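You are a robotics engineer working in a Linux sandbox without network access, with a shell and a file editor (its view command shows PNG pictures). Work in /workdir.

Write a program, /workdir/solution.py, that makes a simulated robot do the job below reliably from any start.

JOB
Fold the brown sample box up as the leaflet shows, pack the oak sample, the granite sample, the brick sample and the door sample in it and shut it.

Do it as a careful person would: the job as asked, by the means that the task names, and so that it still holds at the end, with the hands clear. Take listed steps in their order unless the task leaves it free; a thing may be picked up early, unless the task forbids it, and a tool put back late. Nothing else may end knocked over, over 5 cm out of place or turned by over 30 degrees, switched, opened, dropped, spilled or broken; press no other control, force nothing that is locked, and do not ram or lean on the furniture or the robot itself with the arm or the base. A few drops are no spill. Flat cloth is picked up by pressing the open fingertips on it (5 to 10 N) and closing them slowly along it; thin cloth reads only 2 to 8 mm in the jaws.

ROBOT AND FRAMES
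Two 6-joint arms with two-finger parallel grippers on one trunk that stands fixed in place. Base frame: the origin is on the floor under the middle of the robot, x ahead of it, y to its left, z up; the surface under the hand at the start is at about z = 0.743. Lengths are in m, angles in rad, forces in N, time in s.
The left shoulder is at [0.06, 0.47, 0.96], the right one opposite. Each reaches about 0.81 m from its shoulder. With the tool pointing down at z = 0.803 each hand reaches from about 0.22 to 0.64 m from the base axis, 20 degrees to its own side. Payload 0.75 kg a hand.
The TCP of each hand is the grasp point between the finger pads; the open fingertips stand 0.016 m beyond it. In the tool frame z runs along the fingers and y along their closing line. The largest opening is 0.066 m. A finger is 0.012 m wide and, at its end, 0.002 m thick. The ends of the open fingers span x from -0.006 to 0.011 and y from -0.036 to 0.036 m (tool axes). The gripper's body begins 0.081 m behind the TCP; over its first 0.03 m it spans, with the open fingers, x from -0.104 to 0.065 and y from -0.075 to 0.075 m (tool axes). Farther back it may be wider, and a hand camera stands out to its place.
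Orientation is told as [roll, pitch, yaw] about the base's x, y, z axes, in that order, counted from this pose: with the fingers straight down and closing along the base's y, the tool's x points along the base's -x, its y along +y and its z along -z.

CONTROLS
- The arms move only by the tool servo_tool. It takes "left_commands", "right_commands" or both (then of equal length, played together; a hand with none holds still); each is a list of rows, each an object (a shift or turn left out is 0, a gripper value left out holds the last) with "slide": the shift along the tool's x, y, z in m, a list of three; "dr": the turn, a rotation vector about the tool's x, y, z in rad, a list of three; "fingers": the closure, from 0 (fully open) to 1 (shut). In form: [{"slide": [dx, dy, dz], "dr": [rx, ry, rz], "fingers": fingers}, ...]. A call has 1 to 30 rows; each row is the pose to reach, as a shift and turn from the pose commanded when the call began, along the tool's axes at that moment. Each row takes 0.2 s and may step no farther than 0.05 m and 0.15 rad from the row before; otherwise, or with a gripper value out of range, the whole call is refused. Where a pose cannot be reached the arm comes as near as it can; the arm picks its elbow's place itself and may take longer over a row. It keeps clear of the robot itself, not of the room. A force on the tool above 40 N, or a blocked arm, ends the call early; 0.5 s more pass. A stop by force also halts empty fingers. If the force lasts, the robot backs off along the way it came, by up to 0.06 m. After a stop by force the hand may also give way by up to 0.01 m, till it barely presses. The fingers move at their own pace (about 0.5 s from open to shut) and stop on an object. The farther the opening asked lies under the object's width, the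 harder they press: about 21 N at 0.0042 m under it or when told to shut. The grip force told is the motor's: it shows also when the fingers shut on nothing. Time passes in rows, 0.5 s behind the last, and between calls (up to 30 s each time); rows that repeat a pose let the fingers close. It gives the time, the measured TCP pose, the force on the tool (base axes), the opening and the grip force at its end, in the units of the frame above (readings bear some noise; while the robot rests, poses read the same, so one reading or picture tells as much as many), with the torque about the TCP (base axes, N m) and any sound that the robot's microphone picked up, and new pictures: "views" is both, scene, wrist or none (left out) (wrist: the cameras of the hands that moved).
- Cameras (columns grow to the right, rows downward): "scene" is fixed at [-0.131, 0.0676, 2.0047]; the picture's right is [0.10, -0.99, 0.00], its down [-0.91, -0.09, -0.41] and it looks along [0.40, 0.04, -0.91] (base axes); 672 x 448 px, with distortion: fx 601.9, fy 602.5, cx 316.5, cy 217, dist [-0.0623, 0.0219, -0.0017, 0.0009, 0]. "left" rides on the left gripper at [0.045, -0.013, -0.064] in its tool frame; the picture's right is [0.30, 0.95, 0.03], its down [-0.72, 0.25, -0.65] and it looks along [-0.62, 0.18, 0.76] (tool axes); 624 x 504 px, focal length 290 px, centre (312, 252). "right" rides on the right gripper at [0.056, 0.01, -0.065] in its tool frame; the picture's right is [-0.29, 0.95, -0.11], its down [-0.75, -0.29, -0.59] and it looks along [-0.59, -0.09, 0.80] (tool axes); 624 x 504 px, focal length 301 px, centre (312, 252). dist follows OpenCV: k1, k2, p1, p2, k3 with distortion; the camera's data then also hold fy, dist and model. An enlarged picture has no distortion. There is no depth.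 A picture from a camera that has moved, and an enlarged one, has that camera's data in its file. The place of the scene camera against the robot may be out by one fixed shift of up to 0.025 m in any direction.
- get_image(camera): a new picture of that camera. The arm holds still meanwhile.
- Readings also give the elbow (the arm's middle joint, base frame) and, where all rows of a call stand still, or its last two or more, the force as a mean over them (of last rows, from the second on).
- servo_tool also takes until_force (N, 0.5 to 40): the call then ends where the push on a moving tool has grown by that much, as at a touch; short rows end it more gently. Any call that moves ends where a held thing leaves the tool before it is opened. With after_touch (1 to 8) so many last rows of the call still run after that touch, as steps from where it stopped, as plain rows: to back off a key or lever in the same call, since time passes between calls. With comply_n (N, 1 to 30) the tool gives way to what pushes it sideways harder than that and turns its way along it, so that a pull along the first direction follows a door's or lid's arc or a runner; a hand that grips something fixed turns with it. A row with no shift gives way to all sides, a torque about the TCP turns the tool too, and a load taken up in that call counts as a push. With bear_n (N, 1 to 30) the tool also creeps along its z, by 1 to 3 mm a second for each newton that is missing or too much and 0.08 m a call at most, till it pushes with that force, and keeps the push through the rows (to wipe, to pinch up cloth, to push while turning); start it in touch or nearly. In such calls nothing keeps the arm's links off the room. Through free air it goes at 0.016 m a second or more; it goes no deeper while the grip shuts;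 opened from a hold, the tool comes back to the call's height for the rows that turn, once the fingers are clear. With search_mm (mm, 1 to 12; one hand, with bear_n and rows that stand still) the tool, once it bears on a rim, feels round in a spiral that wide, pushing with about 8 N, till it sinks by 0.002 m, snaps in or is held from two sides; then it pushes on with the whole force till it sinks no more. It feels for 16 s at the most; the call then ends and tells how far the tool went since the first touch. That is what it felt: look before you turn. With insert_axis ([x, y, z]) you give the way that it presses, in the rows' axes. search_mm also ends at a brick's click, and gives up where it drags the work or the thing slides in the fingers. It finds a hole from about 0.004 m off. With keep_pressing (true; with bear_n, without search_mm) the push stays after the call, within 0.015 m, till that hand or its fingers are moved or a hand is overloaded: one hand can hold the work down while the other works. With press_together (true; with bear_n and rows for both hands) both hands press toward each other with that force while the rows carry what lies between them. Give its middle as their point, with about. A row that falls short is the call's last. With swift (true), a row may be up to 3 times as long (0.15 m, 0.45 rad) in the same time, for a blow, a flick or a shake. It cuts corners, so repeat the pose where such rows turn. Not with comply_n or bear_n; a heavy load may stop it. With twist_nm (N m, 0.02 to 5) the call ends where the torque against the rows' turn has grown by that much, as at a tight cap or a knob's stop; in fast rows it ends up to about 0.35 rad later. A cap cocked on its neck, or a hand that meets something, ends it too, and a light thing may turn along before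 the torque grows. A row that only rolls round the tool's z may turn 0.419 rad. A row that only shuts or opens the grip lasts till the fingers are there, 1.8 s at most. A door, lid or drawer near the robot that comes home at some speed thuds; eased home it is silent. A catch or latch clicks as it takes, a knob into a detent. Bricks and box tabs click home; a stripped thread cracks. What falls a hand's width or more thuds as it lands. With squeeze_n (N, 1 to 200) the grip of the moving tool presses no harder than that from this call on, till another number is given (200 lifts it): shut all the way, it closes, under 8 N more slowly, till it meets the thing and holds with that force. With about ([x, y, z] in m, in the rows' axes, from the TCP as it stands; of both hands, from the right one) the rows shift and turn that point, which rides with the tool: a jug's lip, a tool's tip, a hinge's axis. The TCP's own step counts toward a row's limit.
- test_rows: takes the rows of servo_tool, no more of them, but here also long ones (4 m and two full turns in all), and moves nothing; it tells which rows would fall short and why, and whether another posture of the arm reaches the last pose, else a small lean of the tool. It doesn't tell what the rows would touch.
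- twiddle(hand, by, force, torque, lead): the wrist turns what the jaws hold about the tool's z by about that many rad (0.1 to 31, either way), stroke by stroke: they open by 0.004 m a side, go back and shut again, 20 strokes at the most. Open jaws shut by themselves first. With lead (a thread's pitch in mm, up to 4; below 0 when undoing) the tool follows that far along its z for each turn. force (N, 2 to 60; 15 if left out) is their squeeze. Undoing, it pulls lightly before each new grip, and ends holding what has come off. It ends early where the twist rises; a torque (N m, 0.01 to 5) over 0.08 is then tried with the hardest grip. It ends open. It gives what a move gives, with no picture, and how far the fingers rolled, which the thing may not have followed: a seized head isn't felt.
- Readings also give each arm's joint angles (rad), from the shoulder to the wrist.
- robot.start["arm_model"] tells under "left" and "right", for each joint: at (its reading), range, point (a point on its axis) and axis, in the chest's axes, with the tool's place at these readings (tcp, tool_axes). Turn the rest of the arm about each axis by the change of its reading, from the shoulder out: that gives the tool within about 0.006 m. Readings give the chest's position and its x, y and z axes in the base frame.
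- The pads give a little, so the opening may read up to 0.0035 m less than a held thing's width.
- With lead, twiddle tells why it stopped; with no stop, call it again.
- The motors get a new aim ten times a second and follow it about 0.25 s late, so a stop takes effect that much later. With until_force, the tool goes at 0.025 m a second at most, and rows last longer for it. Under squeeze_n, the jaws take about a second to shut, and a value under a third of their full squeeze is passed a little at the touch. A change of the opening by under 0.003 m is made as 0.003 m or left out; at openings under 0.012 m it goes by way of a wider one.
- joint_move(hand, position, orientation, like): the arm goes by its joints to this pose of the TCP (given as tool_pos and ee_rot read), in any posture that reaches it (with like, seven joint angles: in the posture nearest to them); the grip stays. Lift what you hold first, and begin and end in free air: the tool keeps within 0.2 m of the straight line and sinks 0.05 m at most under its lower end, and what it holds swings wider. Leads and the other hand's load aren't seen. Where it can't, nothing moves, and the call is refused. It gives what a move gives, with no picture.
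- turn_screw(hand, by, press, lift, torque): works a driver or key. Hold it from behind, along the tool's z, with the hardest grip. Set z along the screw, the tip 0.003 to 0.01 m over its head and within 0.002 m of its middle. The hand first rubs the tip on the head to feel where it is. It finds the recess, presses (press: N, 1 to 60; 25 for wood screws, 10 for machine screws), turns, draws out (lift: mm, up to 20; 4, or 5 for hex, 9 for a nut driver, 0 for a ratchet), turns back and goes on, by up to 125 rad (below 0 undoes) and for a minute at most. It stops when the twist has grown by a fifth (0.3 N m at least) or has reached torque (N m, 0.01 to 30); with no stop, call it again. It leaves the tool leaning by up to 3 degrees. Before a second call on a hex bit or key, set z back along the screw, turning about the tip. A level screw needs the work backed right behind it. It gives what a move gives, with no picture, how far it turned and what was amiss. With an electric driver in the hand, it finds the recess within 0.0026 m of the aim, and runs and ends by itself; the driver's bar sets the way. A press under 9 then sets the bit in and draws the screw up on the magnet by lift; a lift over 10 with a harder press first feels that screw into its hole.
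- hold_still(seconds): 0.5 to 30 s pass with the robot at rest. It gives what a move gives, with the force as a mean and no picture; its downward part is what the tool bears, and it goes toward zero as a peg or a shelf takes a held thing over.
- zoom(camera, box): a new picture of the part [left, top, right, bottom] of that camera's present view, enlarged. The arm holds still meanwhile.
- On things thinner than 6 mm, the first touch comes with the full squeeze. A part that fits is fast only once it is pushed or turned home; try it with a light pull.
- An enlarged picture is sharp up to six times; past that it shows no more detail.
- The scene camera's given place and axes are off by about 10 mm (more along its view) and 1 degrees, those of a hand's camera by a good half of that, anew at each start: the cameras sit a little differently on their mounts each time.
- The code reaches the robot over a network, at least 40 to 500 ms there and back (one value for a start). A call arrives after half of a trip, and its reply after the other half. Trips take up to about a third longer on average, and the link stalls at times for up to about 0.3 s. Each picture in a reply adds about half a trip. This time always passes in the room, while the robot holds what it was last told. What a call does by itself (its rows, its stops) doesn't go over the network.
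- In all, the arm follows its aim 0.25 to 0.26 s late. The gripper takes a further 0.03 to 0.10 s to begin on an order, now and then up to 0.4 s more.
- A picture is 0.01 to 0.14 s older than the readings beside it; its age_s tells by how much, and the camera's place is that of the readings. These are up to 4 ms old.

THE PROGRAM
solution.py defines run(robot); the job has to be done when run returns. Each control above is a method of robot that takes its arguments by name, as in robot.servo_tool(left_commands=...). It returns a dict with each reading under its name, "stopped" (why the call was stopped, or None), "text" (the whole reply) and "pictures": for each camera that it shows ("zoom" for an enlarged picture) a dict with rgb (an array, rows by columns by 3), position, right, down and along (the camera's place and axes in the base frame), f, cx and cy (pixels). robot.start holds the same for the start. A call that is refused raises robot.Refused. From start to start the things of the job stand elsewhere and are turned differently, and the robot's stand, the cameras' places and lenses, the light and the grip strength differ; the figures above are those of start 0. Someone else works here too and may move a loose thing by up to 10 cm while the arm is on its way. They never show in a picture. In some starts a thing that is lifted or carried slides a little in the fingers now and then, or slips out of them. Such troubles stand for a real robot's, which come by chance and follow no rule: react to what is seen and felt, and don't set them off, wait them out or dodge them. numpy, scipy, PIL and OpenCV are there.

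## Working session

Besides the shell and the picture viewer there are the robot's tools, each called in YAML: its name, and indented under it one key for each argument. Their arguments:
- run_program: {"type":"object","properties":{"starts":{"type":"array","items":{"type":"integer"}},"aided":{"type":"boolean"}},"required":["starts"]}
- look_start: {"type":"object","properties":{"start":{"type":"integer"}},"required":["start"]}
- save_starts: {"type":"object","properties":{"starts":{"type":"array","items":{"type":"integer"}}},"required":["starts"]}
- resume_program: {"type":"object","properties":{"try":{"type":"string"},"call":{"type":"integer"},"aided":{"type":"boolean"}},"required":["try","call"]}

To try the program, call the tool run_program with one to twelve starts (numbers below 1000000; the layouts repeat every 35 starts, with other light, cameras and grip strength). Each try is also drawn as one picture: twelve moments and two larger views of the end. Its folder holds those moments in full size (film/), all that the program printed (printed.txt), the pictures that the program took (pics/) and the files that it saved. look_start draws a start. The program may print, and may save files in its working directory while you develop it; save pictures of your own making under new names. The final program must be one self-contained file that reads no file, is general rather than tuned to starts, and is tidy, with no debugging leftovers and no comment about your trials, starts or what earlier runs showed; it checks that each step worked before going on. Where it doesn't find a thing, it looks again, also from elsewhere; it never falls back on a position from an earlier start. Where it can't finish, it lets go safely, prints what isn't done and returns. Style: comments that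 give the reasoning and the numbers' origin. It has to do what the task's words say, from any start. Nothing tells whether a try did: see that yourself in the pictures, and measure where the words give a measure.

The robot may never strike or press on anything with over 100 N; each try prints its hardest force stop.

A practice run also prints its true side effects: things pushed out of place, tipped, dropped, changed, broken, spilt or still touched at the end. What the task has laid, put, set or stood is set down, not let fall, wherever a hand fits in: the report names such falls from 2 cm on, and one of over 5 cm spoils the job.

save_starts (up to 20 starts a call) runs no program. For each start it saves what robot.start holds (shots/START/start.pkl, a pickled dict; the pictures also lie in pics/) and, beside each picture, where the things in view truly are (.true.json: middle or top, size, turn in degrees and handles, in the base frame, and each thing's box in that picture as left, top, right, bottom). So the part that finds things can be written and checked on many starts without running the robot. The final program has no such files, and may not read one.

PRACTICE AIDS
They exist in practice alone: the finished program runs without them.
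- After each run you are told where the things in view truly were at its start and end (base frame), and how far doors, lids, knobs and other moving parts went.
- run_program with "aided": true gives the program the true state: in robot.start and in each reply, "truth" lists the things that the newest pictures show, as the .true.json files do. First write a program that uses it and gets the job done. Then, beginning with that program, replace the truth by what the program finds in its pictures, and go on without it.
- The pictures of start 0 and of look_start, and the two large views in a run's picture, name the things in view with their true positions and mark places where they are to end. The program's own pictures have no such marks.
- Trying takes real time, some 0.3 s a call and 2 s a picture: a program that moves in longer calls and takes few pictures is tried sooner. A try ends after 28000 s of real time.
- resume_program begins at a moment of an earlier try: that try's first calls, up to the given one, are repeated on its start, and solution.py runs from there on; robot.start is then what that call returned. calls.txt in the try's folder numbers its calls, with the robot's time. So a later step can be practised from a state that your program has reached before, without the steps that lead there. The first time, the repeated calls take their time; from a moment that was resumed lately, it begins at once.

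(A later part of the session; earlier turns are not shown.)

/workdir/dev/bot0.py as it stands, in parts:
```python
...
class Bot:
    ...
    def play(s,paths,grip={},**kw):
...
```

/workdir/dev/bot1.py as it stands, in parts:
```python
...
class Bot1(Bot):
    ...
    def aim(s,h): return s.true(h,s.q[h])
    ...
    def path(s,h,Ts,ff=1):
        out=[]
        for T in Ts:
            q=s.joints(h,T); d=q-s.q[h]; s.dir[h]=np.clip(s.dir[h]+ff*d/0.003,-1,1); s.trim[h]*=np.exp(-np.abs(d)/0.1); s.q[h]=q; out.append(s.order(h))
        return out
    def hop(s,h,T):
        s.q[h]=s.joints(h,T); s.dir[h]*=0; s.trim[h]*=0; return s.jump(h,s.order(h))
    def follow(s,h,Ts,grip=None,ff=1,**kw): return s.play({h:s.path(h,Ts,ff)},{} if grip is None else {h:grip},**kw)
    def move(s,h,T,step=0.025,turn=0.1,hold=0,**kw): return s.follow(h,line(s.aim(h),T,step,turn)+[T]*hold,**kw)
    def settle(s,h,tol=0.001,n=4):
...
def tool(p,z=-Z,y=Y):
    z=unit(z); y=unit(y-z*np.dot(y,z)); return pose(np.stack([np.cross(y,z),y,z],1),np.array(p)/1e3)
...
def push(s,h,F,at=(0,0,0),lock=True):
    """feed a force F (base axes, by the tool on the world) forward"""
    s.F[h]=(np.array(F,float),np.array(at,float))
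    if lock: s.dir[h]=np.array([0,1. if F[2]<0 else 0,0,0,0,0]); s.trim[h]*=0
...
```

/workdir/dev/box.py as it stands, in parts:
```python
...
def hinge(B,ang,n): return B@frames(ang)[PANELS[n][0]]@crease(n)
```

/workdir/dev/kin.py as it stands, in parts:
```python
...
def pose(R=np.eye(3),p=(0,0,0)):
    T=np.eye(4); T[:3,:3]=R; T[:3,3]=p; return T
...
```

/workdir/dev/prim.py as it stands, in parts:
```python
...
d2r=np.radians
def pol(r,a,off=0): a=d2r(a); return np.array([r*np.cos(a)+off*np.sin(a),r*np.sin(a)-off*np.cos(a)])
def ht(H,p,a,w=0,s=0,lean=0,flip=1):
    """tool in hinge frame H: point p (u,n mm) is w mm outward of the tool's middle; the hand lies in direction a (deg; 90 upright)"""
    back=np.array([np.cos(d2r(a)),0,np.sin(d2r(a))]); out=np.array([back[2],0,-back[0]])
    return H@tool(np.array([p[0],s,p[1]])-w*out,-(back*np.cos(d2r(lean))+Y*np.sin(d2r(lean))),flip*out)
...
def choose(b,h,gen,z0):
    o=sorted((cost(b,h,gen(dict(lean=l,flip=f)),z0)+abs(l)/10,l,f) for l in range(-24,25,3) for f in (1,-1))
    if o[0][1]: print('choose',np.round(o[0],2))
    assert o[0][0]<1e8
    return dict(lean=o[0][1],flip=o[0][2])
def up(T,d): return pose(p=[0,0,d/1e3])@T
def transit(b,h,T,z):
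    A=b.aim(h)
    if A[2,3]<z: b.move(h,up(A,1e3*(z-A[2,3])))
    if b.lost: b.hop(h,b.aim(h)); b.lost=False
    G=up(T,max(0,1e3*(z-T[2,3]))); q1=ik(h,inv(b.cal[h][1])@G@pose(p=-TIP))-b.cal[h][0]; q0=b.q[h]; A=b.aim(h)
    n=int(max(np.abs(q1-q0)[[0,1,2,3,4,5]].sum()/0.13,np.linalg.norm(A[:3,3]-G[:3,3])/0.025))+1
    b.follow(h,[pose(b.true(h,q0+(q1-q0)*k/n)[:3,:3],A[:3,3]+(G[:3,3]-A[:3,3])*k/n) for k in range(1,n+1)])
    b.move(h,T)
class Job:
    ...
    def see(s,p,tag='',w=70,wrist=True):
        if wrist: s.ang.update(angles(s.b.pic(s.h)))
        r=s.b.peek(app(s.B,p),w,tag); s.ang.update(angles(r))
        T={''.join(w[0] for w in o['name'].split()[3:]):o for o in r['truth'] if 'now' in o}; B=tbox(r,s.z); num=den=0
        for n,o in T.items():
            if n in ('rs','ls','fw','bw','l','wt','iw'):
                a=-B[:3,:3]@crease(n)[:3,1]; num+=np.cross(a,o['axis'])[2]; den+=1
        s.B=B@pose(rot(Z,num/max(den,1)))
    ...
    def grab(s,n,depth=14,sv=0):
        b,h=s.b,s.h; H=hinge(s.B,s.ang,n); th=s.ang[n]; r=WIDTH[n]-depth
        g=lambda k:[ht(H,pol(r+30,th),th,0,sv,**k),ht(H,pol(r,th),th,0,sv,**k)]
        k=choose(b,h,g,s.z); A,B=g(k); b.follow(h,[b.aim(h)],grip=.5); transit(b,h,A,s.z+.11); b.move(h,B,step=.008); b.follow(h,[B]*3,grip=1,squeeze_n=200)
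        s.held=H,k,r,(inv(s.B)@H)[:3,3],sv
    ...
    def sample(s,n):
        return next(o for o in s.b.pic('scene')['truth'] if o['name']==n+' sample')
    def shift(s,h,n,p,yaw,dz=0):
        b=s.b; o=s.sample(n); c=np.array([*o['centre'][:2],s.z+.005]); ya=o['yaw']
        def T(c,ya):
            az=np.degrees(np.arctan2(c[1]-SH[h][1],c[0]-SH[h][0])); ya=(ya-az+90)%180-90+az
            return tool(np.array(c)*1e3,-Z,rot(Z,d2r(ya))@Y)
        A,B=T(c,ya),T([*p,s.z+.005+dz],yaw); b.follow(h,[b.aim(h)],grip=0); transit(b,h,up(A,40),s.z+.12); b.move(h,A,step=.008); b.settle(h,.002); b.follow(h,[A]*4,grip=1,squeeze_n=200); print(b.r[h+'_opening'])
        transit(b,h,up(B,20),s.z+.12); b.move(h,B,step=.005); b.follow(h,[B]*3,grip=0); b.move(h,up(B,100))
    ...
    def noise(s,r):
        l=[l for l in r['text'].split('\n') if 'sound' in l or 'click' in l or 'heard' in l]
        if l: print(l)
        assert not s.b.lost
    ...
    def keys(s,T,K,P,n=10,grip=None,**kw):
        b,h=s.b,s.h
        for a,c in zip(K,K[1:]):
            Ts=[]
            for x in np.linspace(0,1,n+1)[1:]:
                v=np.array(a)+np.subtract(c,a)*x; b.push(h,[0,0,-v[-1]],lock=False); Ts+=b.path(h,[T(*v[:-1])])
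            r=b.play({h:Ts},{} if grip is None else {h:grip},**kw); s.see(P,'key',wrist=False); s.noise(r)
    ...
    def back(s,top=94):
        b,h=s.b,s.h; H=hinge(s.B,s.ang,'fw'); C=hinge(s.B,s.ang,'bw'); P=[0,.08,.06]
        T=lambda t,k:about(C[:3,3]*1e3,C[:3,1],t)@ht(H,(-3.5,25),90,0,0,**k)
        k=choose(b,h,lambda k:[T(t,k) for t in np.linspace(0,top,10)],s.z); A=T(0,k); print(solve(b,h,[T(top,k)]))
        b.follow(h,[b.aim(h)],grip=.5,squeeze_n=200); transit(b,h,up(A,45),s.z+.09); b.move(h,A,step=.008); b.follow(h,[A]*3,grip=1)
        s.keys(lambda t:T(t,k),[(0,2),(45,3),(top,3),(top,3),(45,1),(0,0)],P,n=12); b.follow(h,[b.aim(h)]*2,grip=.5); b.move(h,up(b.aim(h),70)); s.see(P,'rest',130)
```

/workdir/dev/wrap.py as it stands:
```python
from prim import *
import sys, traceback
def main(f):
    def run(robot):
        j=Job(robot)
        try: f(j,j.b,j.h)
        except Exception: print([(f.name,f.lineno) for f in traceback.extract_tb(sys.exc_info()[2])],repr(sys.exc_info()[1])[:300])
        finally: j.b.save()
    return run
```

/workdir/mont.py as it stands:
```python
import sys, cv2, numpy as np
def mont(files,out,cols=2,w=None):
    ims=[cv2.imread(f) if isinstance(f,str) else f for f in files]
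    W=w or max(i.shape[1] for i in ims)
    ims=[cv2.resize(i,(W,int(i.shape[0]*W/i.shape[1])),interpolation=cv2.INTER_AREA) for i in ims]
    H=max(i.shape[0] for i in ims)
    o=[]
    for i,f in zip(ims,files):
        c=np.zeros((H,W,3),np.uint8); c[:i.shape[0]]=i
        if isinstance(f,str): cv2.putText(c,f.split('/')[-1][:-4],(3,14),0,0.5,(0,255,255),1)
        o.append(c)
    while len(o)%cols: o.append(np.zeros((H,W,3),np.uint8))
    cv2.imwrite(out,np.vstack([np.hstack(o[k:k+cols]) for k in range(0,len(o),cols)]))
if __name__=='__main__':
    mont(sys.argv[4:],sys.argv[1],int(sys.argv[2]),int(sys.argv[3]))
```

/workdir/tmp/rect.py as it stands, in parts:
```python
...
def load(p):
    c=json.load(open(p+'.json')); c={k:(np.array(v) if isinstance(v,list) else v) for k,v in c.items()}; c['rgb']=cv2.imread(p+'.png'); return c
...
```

View /workdir/runs/050_start11/film.png

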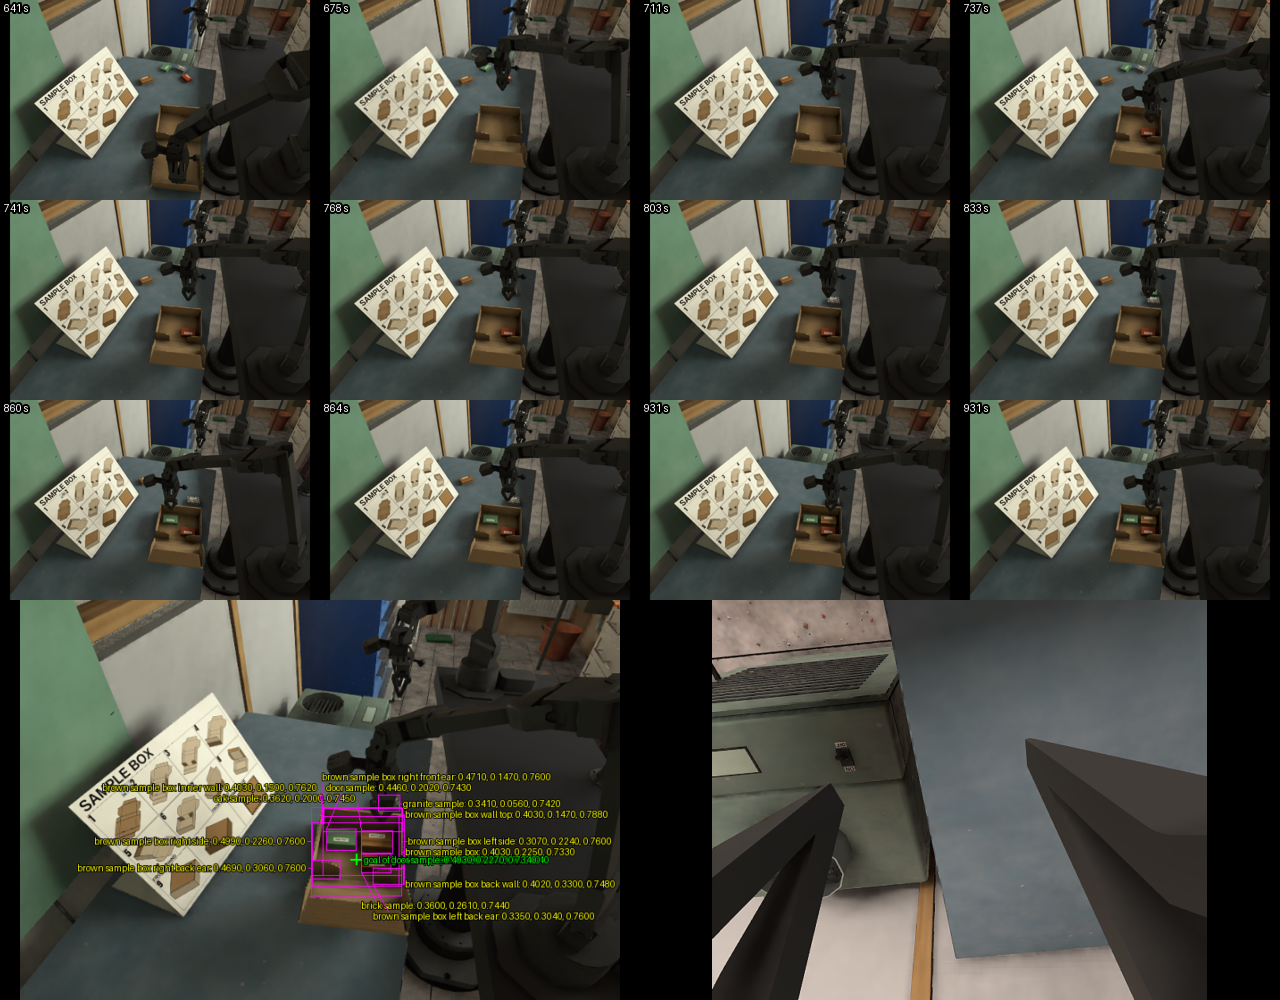

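```bash
cd /workdir && cat runs/050_start11/printed.txt; python3 -c "
import pickle,json
L=pickle.load(open('runs/050_start11/log.pkl','rb'))
for o in L[-1]['truth']: print(o)
print(L[-3]['text'])
"; ls start0 start0/pics pics | head -30
```

```text
3 start 405 231 733 y2.0 t0 bw=35 fw=90 iw=101 lbe=88 lfe=90 ls=91 rbe=87 rfe=90 rs=90 wt=78 F1,0,-3 o33.3 g0
0.0403
brick 0.0403 [0.064, 0.041, 0.02]
0.042
granite 0.0 [0.062, 0.043, 0.021]
0.0455
door 0.0455 [0.068, 0.047, 0.018]
oak 0.0449 [0.072, 0.046, 0.022]
150 packed 403 225 733 y1.0 t0 F1,0,-3 o51.0 g0
{'name': 'brown sample box', 'centre': [0.403, 0.225, 0.733], 'size': [0.193, 0.163, 0.003], 'yaw': 1.0, 'tilt': 0, 'foot_top_z': [0.731, 0.734]}
{'name': 'oak sample', 'centre': [0.362, 0.2, 0.745], 'size': [0.072, 0.046, 0.022], 'yaw': 3.0, 'tilt': 0, 'foot_top_z': [0.734, 0.757]}
{'name': 'brown sample box inside', 'top': [0.403, 0.227, 0.734], 'size': [0.166, 0.126], 'yaw': 1.0}
{'name': 'granite sample', 'centre': [0.341, 0.056, 0.742], 'size': [0.062, 0.043, 0.021], 'yaw': 4.0, 'tilt': 0, 'foot_top_z': [0.731, 0.752]}
{'name': 'brick sample', 'centre': [0.36, 0.261, 0.744], 'size': [0.064, 0.041, 0.02], 'yaw': -178.0, 'tilt': 0, 'foot_top_z': [0.734, 0.754]}
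{'name': 'door sample', 'centre': [0.446, 0.202, 0.743], 'size': [0.068, 0.047, 0.018], 'yaw': -177.0, 'tilt': 0, 'foot_top_z': [0.734, 0.752]}
{'name': 'brown sample box wall top', 'centre': [0.403, 0.147, 0.788], 'moves': 'turns', 'axis': [-1.0, -0.01, 0.0], 'pivot': [0.403, 0.143, 0.788], 'now': 77.9, 'shut_open': [90.0, 0.0]}
{'name': 'brown sample box inner wall', 'centre': [0.403, 0.15, 0.762], 'handles': [[0.403, 0.151, 0.743]], 'moves': 'turns', 'axis': [-1.0, -0.01, 0.0], 'pivot': [0.403, 0.15, 0.789], 'now': 101.2, 'shut_open': [90.0, 0.0]}
{'name': 'brown sample box left front ear', 'centre': [0.337, 0.146, 0.76], 'handles': [[0.359, 0.146, 0.748]], 'moves': 'turns', 'axis': [0.02, 0.0, 1.0], 'pivot': [0.308, 0.146, 0.761], 'now': 89.6, 'shut_open': [90.0, 0.0]}
{'name': 'brown sample box left side', 'centre': [0.307, 0.224, 0.76], 'moves': 'turns', 'axis': [-0.01, 1.0, 0.0], 'pivot': [0.306, 0.224, 0.733], 'now': 91.2, 'shut_open': [90.0, 0.0]}
{'name': 'brown sample box front wall', 'centre': [0.403, 0.143, 0.76], 'moves': 'turns', 'axis': [-1.0, -0.01, 0.0], 'pivot': [0.403, 0.143, 0.733], 'now': 89.6, 'shut_open': [90.0, 0.0]}
{'name': 'brown sample box left back ear', 'centre': [0.335, 0.304, 0.76], 'handles': [[0.358, 0.305, 0.748]], 'moves': 'turns', 'axis': [-0.02, 0.0, -1.0], 'pivot': [0.306, 0.302, 0.761], 'now': 87.5, 'shut_open': [90.0, 0.0]}
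{'name': 'brown sample box right front ear', 'centre': [0.471, 0.147, 0.76], 'handles': [[0.448, 0.147, 0.756]], 'moves': 'turns', 'axis': [-0.01, 0.0, -1.0], 'pivot': [0.5, 0.148, 0.761], 'now': 89.6, 'shut_open': [90.0, 0.0]}
{'name': 'brown sample box right side', 'centre': [0.499, 0.226, 0.76], 'moves': 'turns', 'axis': [0.01, -1.0, 0.0], 'pivot': [0.499, 0.226, 0.733], 'now': 89.6, 'shut_open': [90.0, 0.0]}
{'name': 'brown sample box back wall', 'centre': [0.402, 0.33, 0.748], 'moves': 'turns', 'axis': [1.0, 0.01, 0.0], 'pivot': [0.402, 0.307, 0.733], 'now': 34.2, 'shut_open': [90.0, 0.0]}
{'name': 'brown sample box right back ear', 'centre': [0.469, 0.306, 0.76], 'handles': [[0.447, 0.307, 0.756]], 'moves': 'turns', 'axis': [0.01, 0.0, 1.0], 'pivot': [0.499, 0.304, 0.761], 'now': 86.6, 'shut_open': [90.0, 0.0]}
taken
pics:

start0:
pics

start0/pics:
000_left.json
000_left.png
000_right.json
000_right.png
000_scene.json
000_scene.png
```

```bash
cd /workdir && cat >> dev/prim.py <<'EOF'
    def shut(s):
        b,h=s.b,s.h; H=hinge(s.B,s.ang,'bw'); P=[0,0,.09]; b0=s.ang['bw']; A0=b0+s.ang.get('l',0)
        def T(bw,A,a,w,d,k):
            c=pol(55.1,bw)+pol(153.5,A,1.5); return ht(H,c+pol(-d,max(a,A)),a,w/2,0,**k)
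        K=[(b0-3,A0-3,75,66,20,0),(70,70,105,66,20,0),(96,96,125,66,20,1),(96,120,125,66,22,2),(96,140,125,66,22,3),(94,158,120,66,20,3),(92,168,115,66,18,4),(92,180,110,66,14,8),(92,181,110,66,14,20)]
        k=choose(b,h,lambda k:[T(*v[:5],k) for v in K],s.z); A=T(*K[0][:5],k)
        b.follow(h,[b.aim(h)],grip=0); transit(b,h,A@pose(p=[0,0,-.065]),s.z+.19); b.move(h,A,step=.01)
        s.keys(lambda *v:T(*v,k),K,P); b.push(h,[0,0,0],lock=False); b.move(h,up(b.aim(h),90)); s.see(P,'rest',110)
EOF
cat > solution.py <<'EOF'
import sys; sys.path.insert(0,'/workdir/dev')
from wrap import *
@main
def run(s,b,h):
    for n,p in (('granite',(42,35)),):
        o=s.sample(n); ya=(o['yaw']+90)%180-90; A=tool([*np.array(o['centre'][:2])*1e3,s.z*1e3+7],-Z,rot(Z,d2r(ya))@Y); B=s.B@tool([*p,10])
        b.follow(h,[b.aim(h)],grip=0); transit(b,h,up(A,40),s.z+.12); b.move(h,A,step=.008); b.settle(h,.002); b.follow(h,[A]*4,grip=1); w=b.r['left_opening']
        transit(b,h,up(B,65),s.z+.12); b.settle(h,.0015); b.move(h,B,step=.008); b.follow(h,[B]*3,grip=1-(w+.006)/.066); b.move(h,up(B,100),step=.01); print(n,w,s.sample(n).get('size'))
    s.see([0,0,0],'packed',100); s.shut()
EOF
```

```text
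(no output)
```

resume_program:
  try: "050_start11"
  call: 581
  aided: true

```text
start 11: the program ran to its end; ended at 989 s after 42 calls; force stops 1, the hardest at 45 N; side effects: sample box lid is still touched; sample box flap is still touched; picture: runs/051_start11/film.png
truly, at the start (base frame, m): brown sample box middle [0.407, 0.134, 0.733], turned 0.0 degrees; oak sample middle [0.626, -0.083, 0.742], turned 39.0 degrees; brown sample box inside top [0.407, 0.135, 0.734], turned 0.0 degrees; granite sample middle [0.425, -0.229, 0.742], turned -29.0 degrees; brick sample middle [0.386, -0.139, 0.741], turned -52.0 degrees; door sample middle [0.524, -0.229, 0.74], turned -112.0 degrees; brown sample box back wall middle [0.406, 0.243, 0.733], turned to -0.0 degrees (shut 90.0, open 0.0); brown sample box left side middle [0.282, 0.133, 0.733], turned to 0.0 degrees (shut 90.0, open 0.0); brown sample box left back ear middle [0.282, 0.241, 0.733], turned to 0.0 degrees (shut 90.0, open 0.0); brown sample box front wall middle [0.407, 0.024, 0.733], turned to -0.0 degrees (shut 90.0, open 0.0); brown sample box right side middle [0.531, 0.134, 0.733], turned to 0.0 degrees (shut 90.0, open 0.0); brown sample box right back ear middle [0.53, 0.241, 0.733], turned to 0.0 degrees (shut 90.0, open 0.0); brown sample box wall top middle [0.407, -0.007, 0.733], turned to -0.0 degrees (shut 90.0, open 0.0); brown sample box left front ear middle [0.283, 0.026, 0.733], turned to -0.0 degrees (shut 90.0, open 0.0); brown sample box lid middle [0.406, 0.347, 0.733], turned to 0.0 degrees (shut 90.0, open 0.0); brown sample box right front ear middle [0.531, 0.026, 0.733], turned to -0.0 degrees (shut 90.0, open 0.0)
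truly, at the end (base frame, m): brown sample box middle [0.415, 0.139, 0.733], turned 3.0 degrees; granite sample middle [0.453, 0.181, 0.745], turned 3.0 degrees; brick sample middle [0.371, 0.178, 0.744], turned -176.0 degrees; door sample middle [0.459, 0.124, 0.743], turned -176.0 degrees; brown sample box lid middle [0.414, 0.172, 0.847], turned to 38.9 degrees (shut 90.0, open 0.0); brown sample box lid flap middle [0.417, 0.107, 0.89], turned to 94.6 degrees (shut 90.0, open 0.0); brown sample box right lid wing middle [0.504, 0.158, 0.836], turned to 95.8 degrees (shut 90.0, open 0.0); brown sample box left lid wing middle [0.32, 0.148, 0.836], turned to 83.7 degrees (shut 90.0, open 0.0); brown sample box wall top middle [0.42, 0.061, 0.788], turned to 77.9 degrees (shut 90.0, open 0.0); brown sample box back wall middle [0.411, 0.221, 0.76], turned to 90.6 degrees (shut 90.0, open 0.0); brown sample box inner wall middle [0.419, 0.065, 0.762], turned to 101.2 degrees (shut 90.0, open 0.0); brown sample box front wall middle [0.42, 0.058, 0.76], turned to 89.6 degrees (shut 90.0, open 0.0); brown sample box right side middle [0.512, 0.145, 0.76], turned to 89.3 degrees (shut 90.0, open 0.0); brown sample box right back ear middle [0.479, 0.219, 0.76], turned to 93.5 degrees (shut 90.0, open 0.0); brown sample box left side middle [0.319, 0.134, 0.76], turned to 90.9 degrees (shut 90.0, open 0.0); leaflet middle [0.785, 0.219, 0.864], turned -104.0 degrees
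truly, parts that move: brown sample box back wall turns from 90 (shut) to 0 (open) degrees: -0 at the start, -0 to 90.6 on the way, 90.6 at the end; brown sample box left side turns from 90 (shut) to 0 (open) degrees: 0 at the start, 0 to 91.2 on the way, 90.9 at the end; brown sample box left back ear turns from 90 (shut) to 0 (open) degrees: 0 at the start, 0 to 89.6 on the way, 89.6 at the end; brown sample box front wall turns from 90 (shut) to 0 (open) degrees: -0 at the start, -0 to 89.6 on the way, 89.6 at the end; brown sample box right side turns from 90 (shut) to 0 (open) degrees: 0 at the start, 0 to 89.6 on the way, 89.3 at the end; brown sample box right back ear turns from 90 (shut) to 0 (open) degrees: 0 at the start, 0 to 93.5 on the way, 93.5 at the end; brown sample box wall top turns from 90 (shut) to 0 (open) degrees: -0 at the start, -0 to 77.9 on the way, 77.9 at the end; brown sample box left front ear turns from 90 (shut) to 0 (open) degrees: -0 at the start, -0 to 89.6 on the way, 89.6 at the end
3 start 403 225 733 y1.0 t0 bw=34 fw=90 iw=101 lbe=88 lfe=90 ls=91 rbe=87 rfe=90 rs=90 wt=78 F1,0,-3 o51.0 g0
granite 0.042 [0.062, 0.043, 0.021]
23 packed 403 226 733 y1.0 t0 rbe=85 rlw=96 F0,-0,-2 o48.1 g0
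30 key 403 226 733 y1.0 t0 bw=66 l=3 lf=94 llw=87 rbe=88 F-4,2,-0 o66.1 g0
32 key 403 226 733 y1.0 t0 bw=90 l=7 lbe=90 rbe=90 F-4,4,-1 o66.1 g0
34 key 403 226 733 y1.0 t0 l=31 F-4,6,0 o66.1 g0
36 key 407 200 733 y2.0 t0 l=39 F-6,8,8 o66.1 g0
38 key 412 147 733 y4.0 t0 F-3,6,9 o66.1 g0
40 key 415 140 733 y3.0 t0 llw=85 F-2,4,20 o66.1 g0
STOP 988.5 stopped in row 5 (left hand): the force on the tool passed its limit at 45 N (the readings are from after the stop); the commanded pose is now the measured one []
42 key 415 139 733 y3.0 t0 rbe=94 F-1,0,7 o66.1 g0
[('run', 6), ('run', 9), ('shut', 308), ('keys', 199), ('noise', 176)] AssertionError()
```

```bash
cd /workdir && python3 mont.py tmp/a.png 3 520 $(ls runs/051*/pics/*zoom.png | tail -6) $(ls runs/051*/film/* | tail -3)
```

```text
(no output)
```

View /workdir/tmp/a.png

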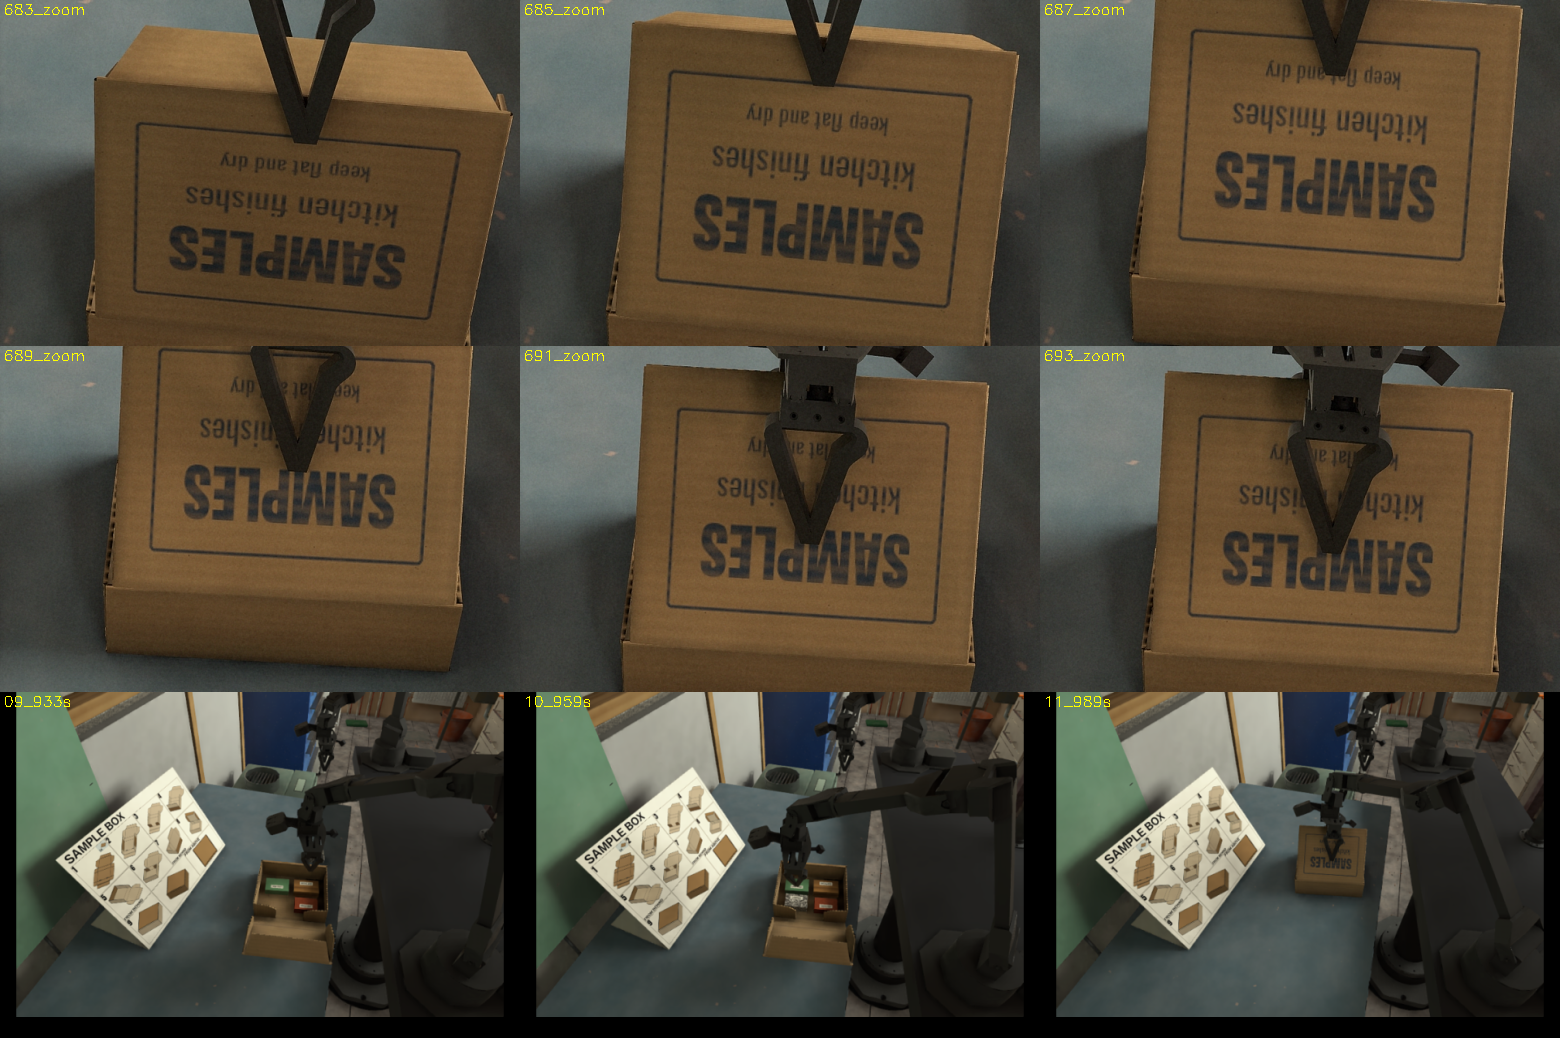

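```bash
cd /workdir && for r in 035 037 042 043 044 045 046 047 048 049; do echo "--- $r"; tail -n +5 runs/${r}_start11/solution.py; done; cat runs/048_start11/printed.txt; cat runs/045_start11/printed.txt
```

```text
--- 035
    try:
        j.carry('ls',(.40,.40),0); j.tip('ls','fw',55,40,-22); j.front()
    finally: j.b.save()
--- 037
    try:
        j.tip2()
    finally: j.b.save()
--- 042
    try:
        j.front2()
    except Exception:
        import traceback; print([(f.name,f.lineno) for f in traceback.extract_tb(sys.exc_info()[2])],repr(sys.exc_info()[1])[:300])
    finally: j.b.save()
--- 043
    try:
        H=hinge(s.B,s.ang,'fw'); P=[0,-.09,.03]; T=inv(H)@b.at(h); k=dict(lean=0,flip=np.sign(T[0,1])); print(s.st(H,k))
        for w,a,n in ((26,88,21),(20,85,20),(14,83,20),(8,85,20),(0,88,20)):
            b.push(h,[0,0,-2],lock=False); r=b.move(h,ht(H,(1.5,n),a,max(w,9)/2,0,**k),step=.002,hold=3,grip=1-w/66); s.see(P,s.st(H,k),wrist=False); s.noise(r)
        r=b.follow(h,[b.aim(h)]*3,grip=1-24/66); s.see(P,'open',wrist=False); s.noise(r)
    except Exception:
        import traceback; print([(f.name,f.lineno) for f in traceback.extract_tb(sys.exc_info()[2])],repr(sys.exc_info()[1])[:300])
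    finally: j.b.save()
--- 044
        H=hinge(s.B,s.ang,'fw'); P=[0,-.09,.03]; T=inv(H)@b.at(h); k=dict(lean=0,flip=np.sign(T[0,1])); print(s.st(H,k))
        for w,g,a,n in ((26,26,98,14),(20,0,98,13),(16,0,89,13),(13,0,80,13),(10,0,90,13)):
            b.push(h,[0,0,-2],lock=False); r=b.move(h,ht(H,(1.5,n),a,w/2,0,**k),step=.003,turn=.03,hold=3,grip=1-g/66); s.see(P,s.st(H,k),wrist=False); s.noise(r)
        r=b.follow(h,[b.aim(h)]*3,grip=1-24/66); s.see(P,'open',wrist=False); s.noise(r)
--- 045
        H=hinge(s.B,s.ang,'fw'); P=[0,-.08,.01]; T=inv(H)@b.at(h); k=dict(lean=0,flip=np.sign(T[0,1])); print(s.st(H,k))
        for w,g,a,n,sq in ((10,0,90,13,12),(10,0,90,13,6),(10,0,98,13,6),(10,10,90,13,200),(10,10,98,13,200),(10,10,98,5,200),(10,0,100,5,15)):
            b.push(h,[0,0,-6],lock=False); r=b.move(h,ht(H,(1.5,n),a,w/2,0,**k),step=.003,turn=.03,hold=5,grip=1-g/66,squeeze_n=sq); s.see(P,s.st(H,k),wrist=False); s.noise(r)
        b.peek(app(s.B,[.055,-.075,0]),20)
        r=b.follow(h,[b.aim(h)]*3,grip=1-16/66); s.see(P,'open',wrist=False); s.noise(r); b.peek(app(s.B,[.055,-.075,0]),20)
--- 046
        b.push(h,[0,0,0]); b.follow(h,[up(b.aim(h),5)]*3,grip=.4); b.move(h,up(b.aim(h),90)); s.see([0,0,0])
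        s.ear('lbe'); s.ear('rbe'); s.carry('ls',(.39,.25),0)
        s.lift('rlw'); s.over(140,172)
        s.lift('lf'); s.over(140,180)
--- 047
        b.push(h,[0,0,0]); b.follow(h,[up(b.aim(h),5)]*3,grip=.4,squeeze_n=200); b.move(h,up(b.aim(h),90)); s.see([0,0,0])
        s.ear('lbe',fz=14); s.ear('rbe',fz=14); s.carry('ls',(.39,.25),0)
        s.lift('rlw',fz=26); s.over(140,172)
        s.lift('lf',fz=26); s.over(140,180)
--- 048
        s.ear('lbe',fz=18); s.see([0,0,0],'',130)
        s.lift2('rlw'); s.pull('rlw'); s.over(140,172)
        s.lift2('lf'); s.pull('lf'); s.over(140,180)
--- 049
        s.back()
3 start 391 248 733 y0.0 t0 fw=90 iw=100 lbe=63 lfe=90 ls=91 rbe=88 rfe=90 rs=90 wt=79 F0,0,-3 o32.8 g0
10 half lbe 391 249 733 y0.0 t0 lbe=89 llw=87 F-4,2,20 o1.7 g33
12 turned 384 242 733 y-5.0 t0 lbe=149 F4,-2,12 o1.7 g33
18 rest 384 242 733 y-5.0 t0 lbe=87 F0,1,-4 o32.8 g0
20  384 242 733 y-5.0 t0 F0,1,-4 o32.8 g0
choose [ 1.03  9.   -1.  ]
t-3.8 c0.93 | t-2.4 c0.75 | t-1.1 c-1.31 | in -8.3,0.6 out 53.5,2.1 op 61.8 | in -8.3,0.7 out 48.5,2.0 op 56.8 | in -12.9,1.3 out 17.9,31.7 op 41.2
31 top 375 243 733 y-5.0 t0 rlw=16 F12,-2,27 o41.2 g0
34 rest 375 244 733 y-5.0 t0 F3,0,-4 o47.3 g0
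choose [ 1.03  9.   -1.  ]
in 0.6,35.9 out 2.6,38.9 op 2.0
43 pulled 376 242 733 y-4.0 t0 rlw=89 F6,1,-0 o2.0 g33
45 turned 375 242 733 y-4.0 t0 rlw=141 F-0,1,11 o2.0 g33
48 pressed 375 242 733 y-4.0 t0 rlw=163 F-9,1,26 o11.9 g0
53 rest 394 230 733 y1.0 t0 rlw=96 F-1,0,-3 o39.7 g0
STOP 603.8 stopped in row 11 (left hand): the force on the tool passed its limit at 56 N (the readings are from after the stop); the commanded pose is now the measured one []
t-3.9 c0.93 | t-2.5 c-0.88 | in -9.0,0.5 out 50.2,0.6 op 59.2 | in -8.9,0.4 out 47.1,0.8 op 56.0 | in -8.5,2.0 out 38.0,32.1 op 53.9
64 top 395 231 733 y1.0 t0 lf=15 F-2,-0,10 o53.9 g0
STOP 605.2 stopped in row 3 (left hand): the force on the tool passed its limit at 47 N (the readings are from after the stop); the commanded pose is now the measured one []
67 rest 396 231 733 y1.0 t0 F4,-1,-3 o56.0 g0
in -1.1,34.1 out 0.9,37.1 op 2.0
75 pulled 402 230 733 y2.0 t0 lf=89 F2,1,-2 o2.0 g33
77 turned 403 230 733 y2.0 t0 lf=142 F-7,0,12 o2.0 g33
STOP 634.5 stopped in row 22 (left hand): the force on the tool passed its limit at 44 N (the readings are from after the stop); the commanded pose is now the measured one []
80 pressed 403 230 733 y2.0 t0 lf=160 F-2,-1,9 o12.8 g0
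85 rest 404 231 733 y2.0 t0 lf=94 F0,-0,-3 o40.0 g0
2 start 399 376 733 y0.0 t0 fw=90 iw=111 lbe=-8 lfe=90 ls=89 rfe=90 rs=88 wt=69 F4,-2,-2 o8.1 g29
in -7.0,14.9 out 1.1,17.9 op 8.1
4 in -6.6,13.9 out 1.8,16.9 op 8.4 400 376 733 y1.0 t0 F-5,2,4 o8.4 g14
6 in -7.0,13.9 out 1.7,16.9 op 8.7 400 376 733 y1.0 t0 F-4,2,3 o8.7 g8
8 in -7.4,13.5 out 2.6,18.0 op 10.1 400 376 733 y1.0 t0 iw=104 wt=77 F1,-2,-0 o10.1 g8
10 in -7.2,13.0 out 0.9,16.1 op 8.1 401 377 733 y1.0 t0 iw=106 wt=74 F-4,2,2 o8.1 g33
12 in -7.5,14.3 out 1.7,18.6 op 9.3 400 377 734 y1.0 t1 iw=102 wt=79 F4,-2,3 o9.3 g33
14 in -7.5,11.5 out 2.0,15.9 op 9.6 400 377 733 y1.0 t0 F-7,2,25 o9.6 g34
['heard: click, click']
16 in -7.4,8.2 out 4.3,13.3 op 11.9 401 377 733 y1.0 t0 F-4,0,16 o11.9 g16
17  401 377 733 y1.0 t0 F-4,0,16 o11.9 g16
19 open 401 377 733 y1.0 t0 F1,0,1 o15.9 g0
20  401 377 733 y1.0 t0 F1,0,1 o15.9 g0
```

```bash
cd /workdir && cat >> dev/prim.py <<'EOF'
    def over2(s,top=168,a1=135):
        b,h=s.b,s.h; H,k,r,P,sv=s.held
        T=lambda th,a,w:ht(H,pol(r,th,1.5),a,w/2,sv,**k)
        def go(K,shut=False,n=8):
            Ts=[];g=[]
            for a,c in zip(np.array(K),K[1:]):
                for x in np.linspace(0,1,n+1)[1:]:
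                    v=a+(c-a)*x; b.push(h,[0,0,-v[3]],lock=False); Ts+=b.path(h,[T(*v[:3])]); g.append(1 if shut else 1-v[2]/66)
            r=b.play({h:Ts},{h:g}); s.see(P,'%s'%(c,),wrist=False); s.noise(r)
        go([(90,90,3,0),(a1+6,a1,3,4)],True,14)
        go([(a1+6,a1,3,4),(a1+10,a1-15,20,7),(150,100,24,8),(top,92,24,8),(top,92,24,8)])
        go([(top,92,24,8),(140,100,24,5),(120,110,20,2),(98,98,20,0)]); b.move(h,up(b.aim(h),40)); s.see(P,'rest')
    def pack(s):
        b,h=s.b,s.h; b.hop('right',tool([330,-300,950]))
        for n,p in (('brick',(-39,35)),('granite',(39,35)),('door',(39,-29)),('oak',(-39,-29))):
            transit(b,h,tool([380,200,900]),s.z+.15)
            if n=='oak':
                o=s.sample(n); R=rot(Z,d2r(o['yaw'])); T=lambda c,R:tool([*c,s.z*1e3+6],R@[.6,0,-.8],R@Y); A=T(np.array(o['centre'][:2])*1e3,R); B=T([360,-10],R); r='right'
                transit(b,r,up(A,40),s.z+.12); b.move(r,A,step=.008); b.settle(r,.002); b.follow(r,[A]*4,grip=1); transit(b,r,up(B,20),s.z+.12); b.move(r,B,step=.005); b.follow(r,[B]*3,grip=0); b.move(r,up(B,100))
            else: s.shift('right',n,(.36,-.01),0)
            transit(b,'right',tool([330,-250,900]),s.z+.15)
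            for t in range(2):
                o=s.sample(n); ya=(o['yaw']+90)%180-90; A=tool([*np.array(o['centre'][:2])*1e3,s.z*1e3+7],-Z,rot(Z,d2r(ya))@Y); B=s.B@tool([*p,10])
                b.follow(h,[b.aim(h)],grip=0); transit(b,h,up(A,40),s.z+.12); b.move(h,A,step=.008); b.settle(h,.002); b.follow(h,[A]*4,grip=1); w=b.r['left_opening']
                if w>.02: break
                print('miss',n); b.move(h,up(A,100))
            transit(b,h,up(B,65),s.z+.12); b.settle(h,.0015); b.move(h,B,step=.008); b.follow(h,[B]*3,grip=1-(w+.006)/.066); b.move(h,up(B,100),step=.01)
EOF
cat > solution.py <<'EOF'
import sys; sys.path.insert(0,'/workdir/dev')
from wrap import *
@main
def run(s,b,h):
    s.see([-.09,.2,0]); s.grab('llw'); s.over2(166); s.grab('lf'); s.over2(176)
    s.back(); s.pack(); s.see([0,0,0],'packed',100); s.shut()
EOF
```

```text
(no output)
```

resume_program:
  try: "048_start11"
  call: 409
  aided: true

```text
start 11: the program ran to its end; ended at 1027 s after 229 calls; force stops 0; side effects: none; picture: runs/052_start11/film.png
truly, at the start (base frame, m): brown sample box middle [0.407, 0.134, 0.733], turned 0.0 degrees; oak sample middle [0.626, -0.083, 0.742], turned 39.0 degrees; brown sample box inside top [0.407, 0.135, 0.734], turned 0.0 degrees; granite sample middle [0.425, -0.229, 0.742], turned -29.0 degrees; brick sample middle [0.386, -0.139, 0.741], turned -52.0 degrees; door sample middle [0.524, -0.229, 0.74], turned -112.0 degrees; brown sample box back wall middle [0.406, 0.243, 0.733], turned to -0.0 degrees (shut 90.0, open 0.0); brown sample box left side middle [0.282, 0.133, 0.733], turned to 0.0 degrees (shut 90.0, open 0.0); brown sample box left back ear middle [0.282, 0.241, 0.733], turned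 to 0.0 degrees (shut 90.0, open 0.0); brown sample box front wall middle [0.407, 0.024, 0.733], turned to -0.0 degrees (shut 90.0, open 0.0); brown sample box right side middle [0.531, 0.134, 0.733], turned to 0.0 degrees (shut 90.0, open 0.0); brown sample box right back ear middle [0.53, 0.241, 0.733], turned to 0.0 degrees (shut 90.0, open 0.0); brown sample box wall top middle [0.407, -0.007, 0.733], turned to -0.0 degrees (shut 90.0, open 0.0); brown sample box left front ear middle [0.283, 0.026, 0.733], turned to -0.0 degrees (shut 90.0, open 0.0); brown sample box lid middle [0.406, 0.347, 0.733], turned to 0.0 degrees (shut 90.0, open 0.0); brown sample box right front ear middle [0.531, 0.026, 0.733], turned to -0.0 degrees (shut 90.0, open 0.0)
truly, at the end (base frame, m): brown sample box middle [0.416, 0.212, 0.733], turned 1.0 degrees; oak sample middle [0.377, 0.187, 0.745], turned 0.0 degrees; brown sample box inside top [0.416, 0.213, 0.734], turned 1.0 degrees; granite sample middle [0.453, 0.248, 0.745], turned 2.0 degrees; brick sample middle [0.374, 0.248, 0.744], turned -180.0 degrees; door sample middle [0.453, 0.188, 0.743], turned -178.0 degrees; brown sample box wall top middle [0.417, 0.133, 0.788], turned to 78.3 degrees (shut 90.0, open 0.0); brown sample box inner wall middle [0.417, 0.137, 0.762], turned to 100.8 degrees (shut 90.0, open 0.0); brown sample box front wall middle [0.417, 0.13, 0.76], turned to 89.6 degrees (shut 90.0, open 0.0); brown sample box lid flap middle [0.415, 0.276, 0.916], turned to 98.5 degrees (shut 90.0, open 0.0); brown sample box right side middle [0.512, 0.213, 0.76], turned to 89.5 degrees (shut 90.0, open 0.0); brown sample box right lid wing middle [0.504, 0.293, 0.848], turned to 95.8 degrees (shut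 90.0, open 0.0); brown sample box lid middle [0.414, 0.313, 0.849], turned to 52.8 degrees (shut 90.0, open 0.0); brown sample box left lid wing middle [0.324, 0.29, 0.848], turned to 93.8 degrees (shut 90.0, open 0.0); brown sample box right back ear middle [0.482, 0.292, 0.76], turned to 87.7 degrees (shut 90.0, open 0.0); brown sample box left back ear middle [0.348, 0.29, 0.76], turned to 88.1 degrees (shut 90.0, open 0.0)
truly, parts that move: brown sample box back wall turns from 90 (shut) to 0 (open) degrees: -0 at the start, -0 to 90.6 on the way, 90.4 at the end; brown sample box left side turns from 90 (shut) to 0 (open) degrees: 0 at the start, 0 to 91.4 on the way, 91.1 at the end; brown sample box left back ear turns from 90 (shut) to 0 (open) degrees: 0 at the start, 0 to 92.3 on the way, 88.1 at the end; brown sample box front wall turns from 90 (shut) to 0 (open) degrees: -0 at the start, -0 to 90.4 on the way, 89.6 at the end; brown sample box right side turns from 90 (shut) to 0 (open) degrees: 0 at the start, 0 to 89.6 on the way, 89.5 at the end; brown sample box right back ear turns from 90 (shut) to 0 (open) degrees: 0 at the start, 0 to 92.4 on the way, 87.7 at the end; brown sample box wall top turns from 90 (shut) to 0 (open) degrees: -0 at the start, -0 to 79.4 on the way, 78.3 at the end; brown sample box left front ear turns from 90 (shut) to 0 (open) degrees: -0 at the start, -0 to 89.6 on the way, 89.6 at the end
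3 start 404 231 733 y2.0 t0 iw=100 lbe=86 lf=94 llw=87 ls=91 rbe=87 rlw=96 rs=90 wt=79 F0,0,-3 o40.0 g0
5  404 231 733 y2.0 t0 rfe=90 F0,0,-3 o40.0 g0
13 (141, 135, 3, 4) 409 230 733 y2.0 t0 llw=138 F-5,0,13 o2.0 g33
16 (166, 92, 24, 8) 409 230 733 y2.0 t0 llw=165 F4,1,2 o24.1 g0
18 (98, 98, 20, 0) 413 227 733 y-1.0 t0 llw=94 F3,0,-1 o21.2 g0
21 rest 413 227 733 y-1.0 t0 F-1,-1,-2 o21.2 g0
29 (141, 135, 3, 4) 417 226 733 y0.0 t0 lf=137 F-7,2,12 o2.0 g33
32 (176, 92, 24, 8) 416 220 733 y0.0 t0 lf=172 F-5,1,26 o24.1 g1
34 (98, 98, 20, 0) 417 212 733 y0.0 t0 lf=101 F2,-1,-2 o20.9 g0
37 rest 417 213 733 y0.0 t0 lf=98 F1,-0,-4 o20.9 g0
[[ 0.2338  0.724   0.4422 -1.3977  1.7251  1.1605]]
45 key 418 246 791 y0.0 t41 bw=36 l=6 F5,-2,-0 o8.4 g33
47 key 419 308 814 y0.0 t91 bw=91 fw=90 l=0 lbe=92 rbe=92 F-8,-0,16 o8.7 g33
49 key 419 308 814 y0.0 t91 F-7,-0,16 o8.7 g33
51 key 415 241 789 y0.0 t44 bw=44 lbe=88 rbe=87 F-1,0,-2 o8.4 g33
53 key 416 214 733 y0.0 t0 bw=36 iw=102 F-4,4,1 o8.4 g33
57 rest 416 215 733 y0.0 t0 lfe=90 F1,0,-3 o33.3 g0
0.0403
0.042
miss granite
0.0455
settle 3 [-1.4  2.9 -2.8]
205 packed 416 212 733 y1.0 t0 bw=34 rbe=85 F0,-0,-3 o51.0 g0
212 key 416 212 733 y1.0 t0 bw=66 l=3 rbe=88 F-4,2,-1 o66.1 g0
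214 key 416 212 733 y1.0 t0 bw=90 l=7 lbe=90 rbe=90 F-5,4,-0 o66.1 g0
216 key 416 212 733 y1.0 t0 l=31 F-4,6,1 o66.1 g0
218 key 416 212 733 y1.0 t0 l=52 F-5,7,0 o66.1 g0
220 key 416 212 733 y1.0 t0 l=69 F-2,3,2 o66.1 g0
222 key 416 212 733 y1.0 t0 l=80 F6,-6,-1 o66.1 g0
224 key 416 212 733 y1.0 t0 l=92 F6,-5,1 o66.1 g0
226 key 416 212 733 y1.0 t0 F-1,-0,22 o66.1 g0
229 rest 416 212 733 y1.0 t0 l=53 rbe=88 F2,-1,-3 o66.1 g0
```

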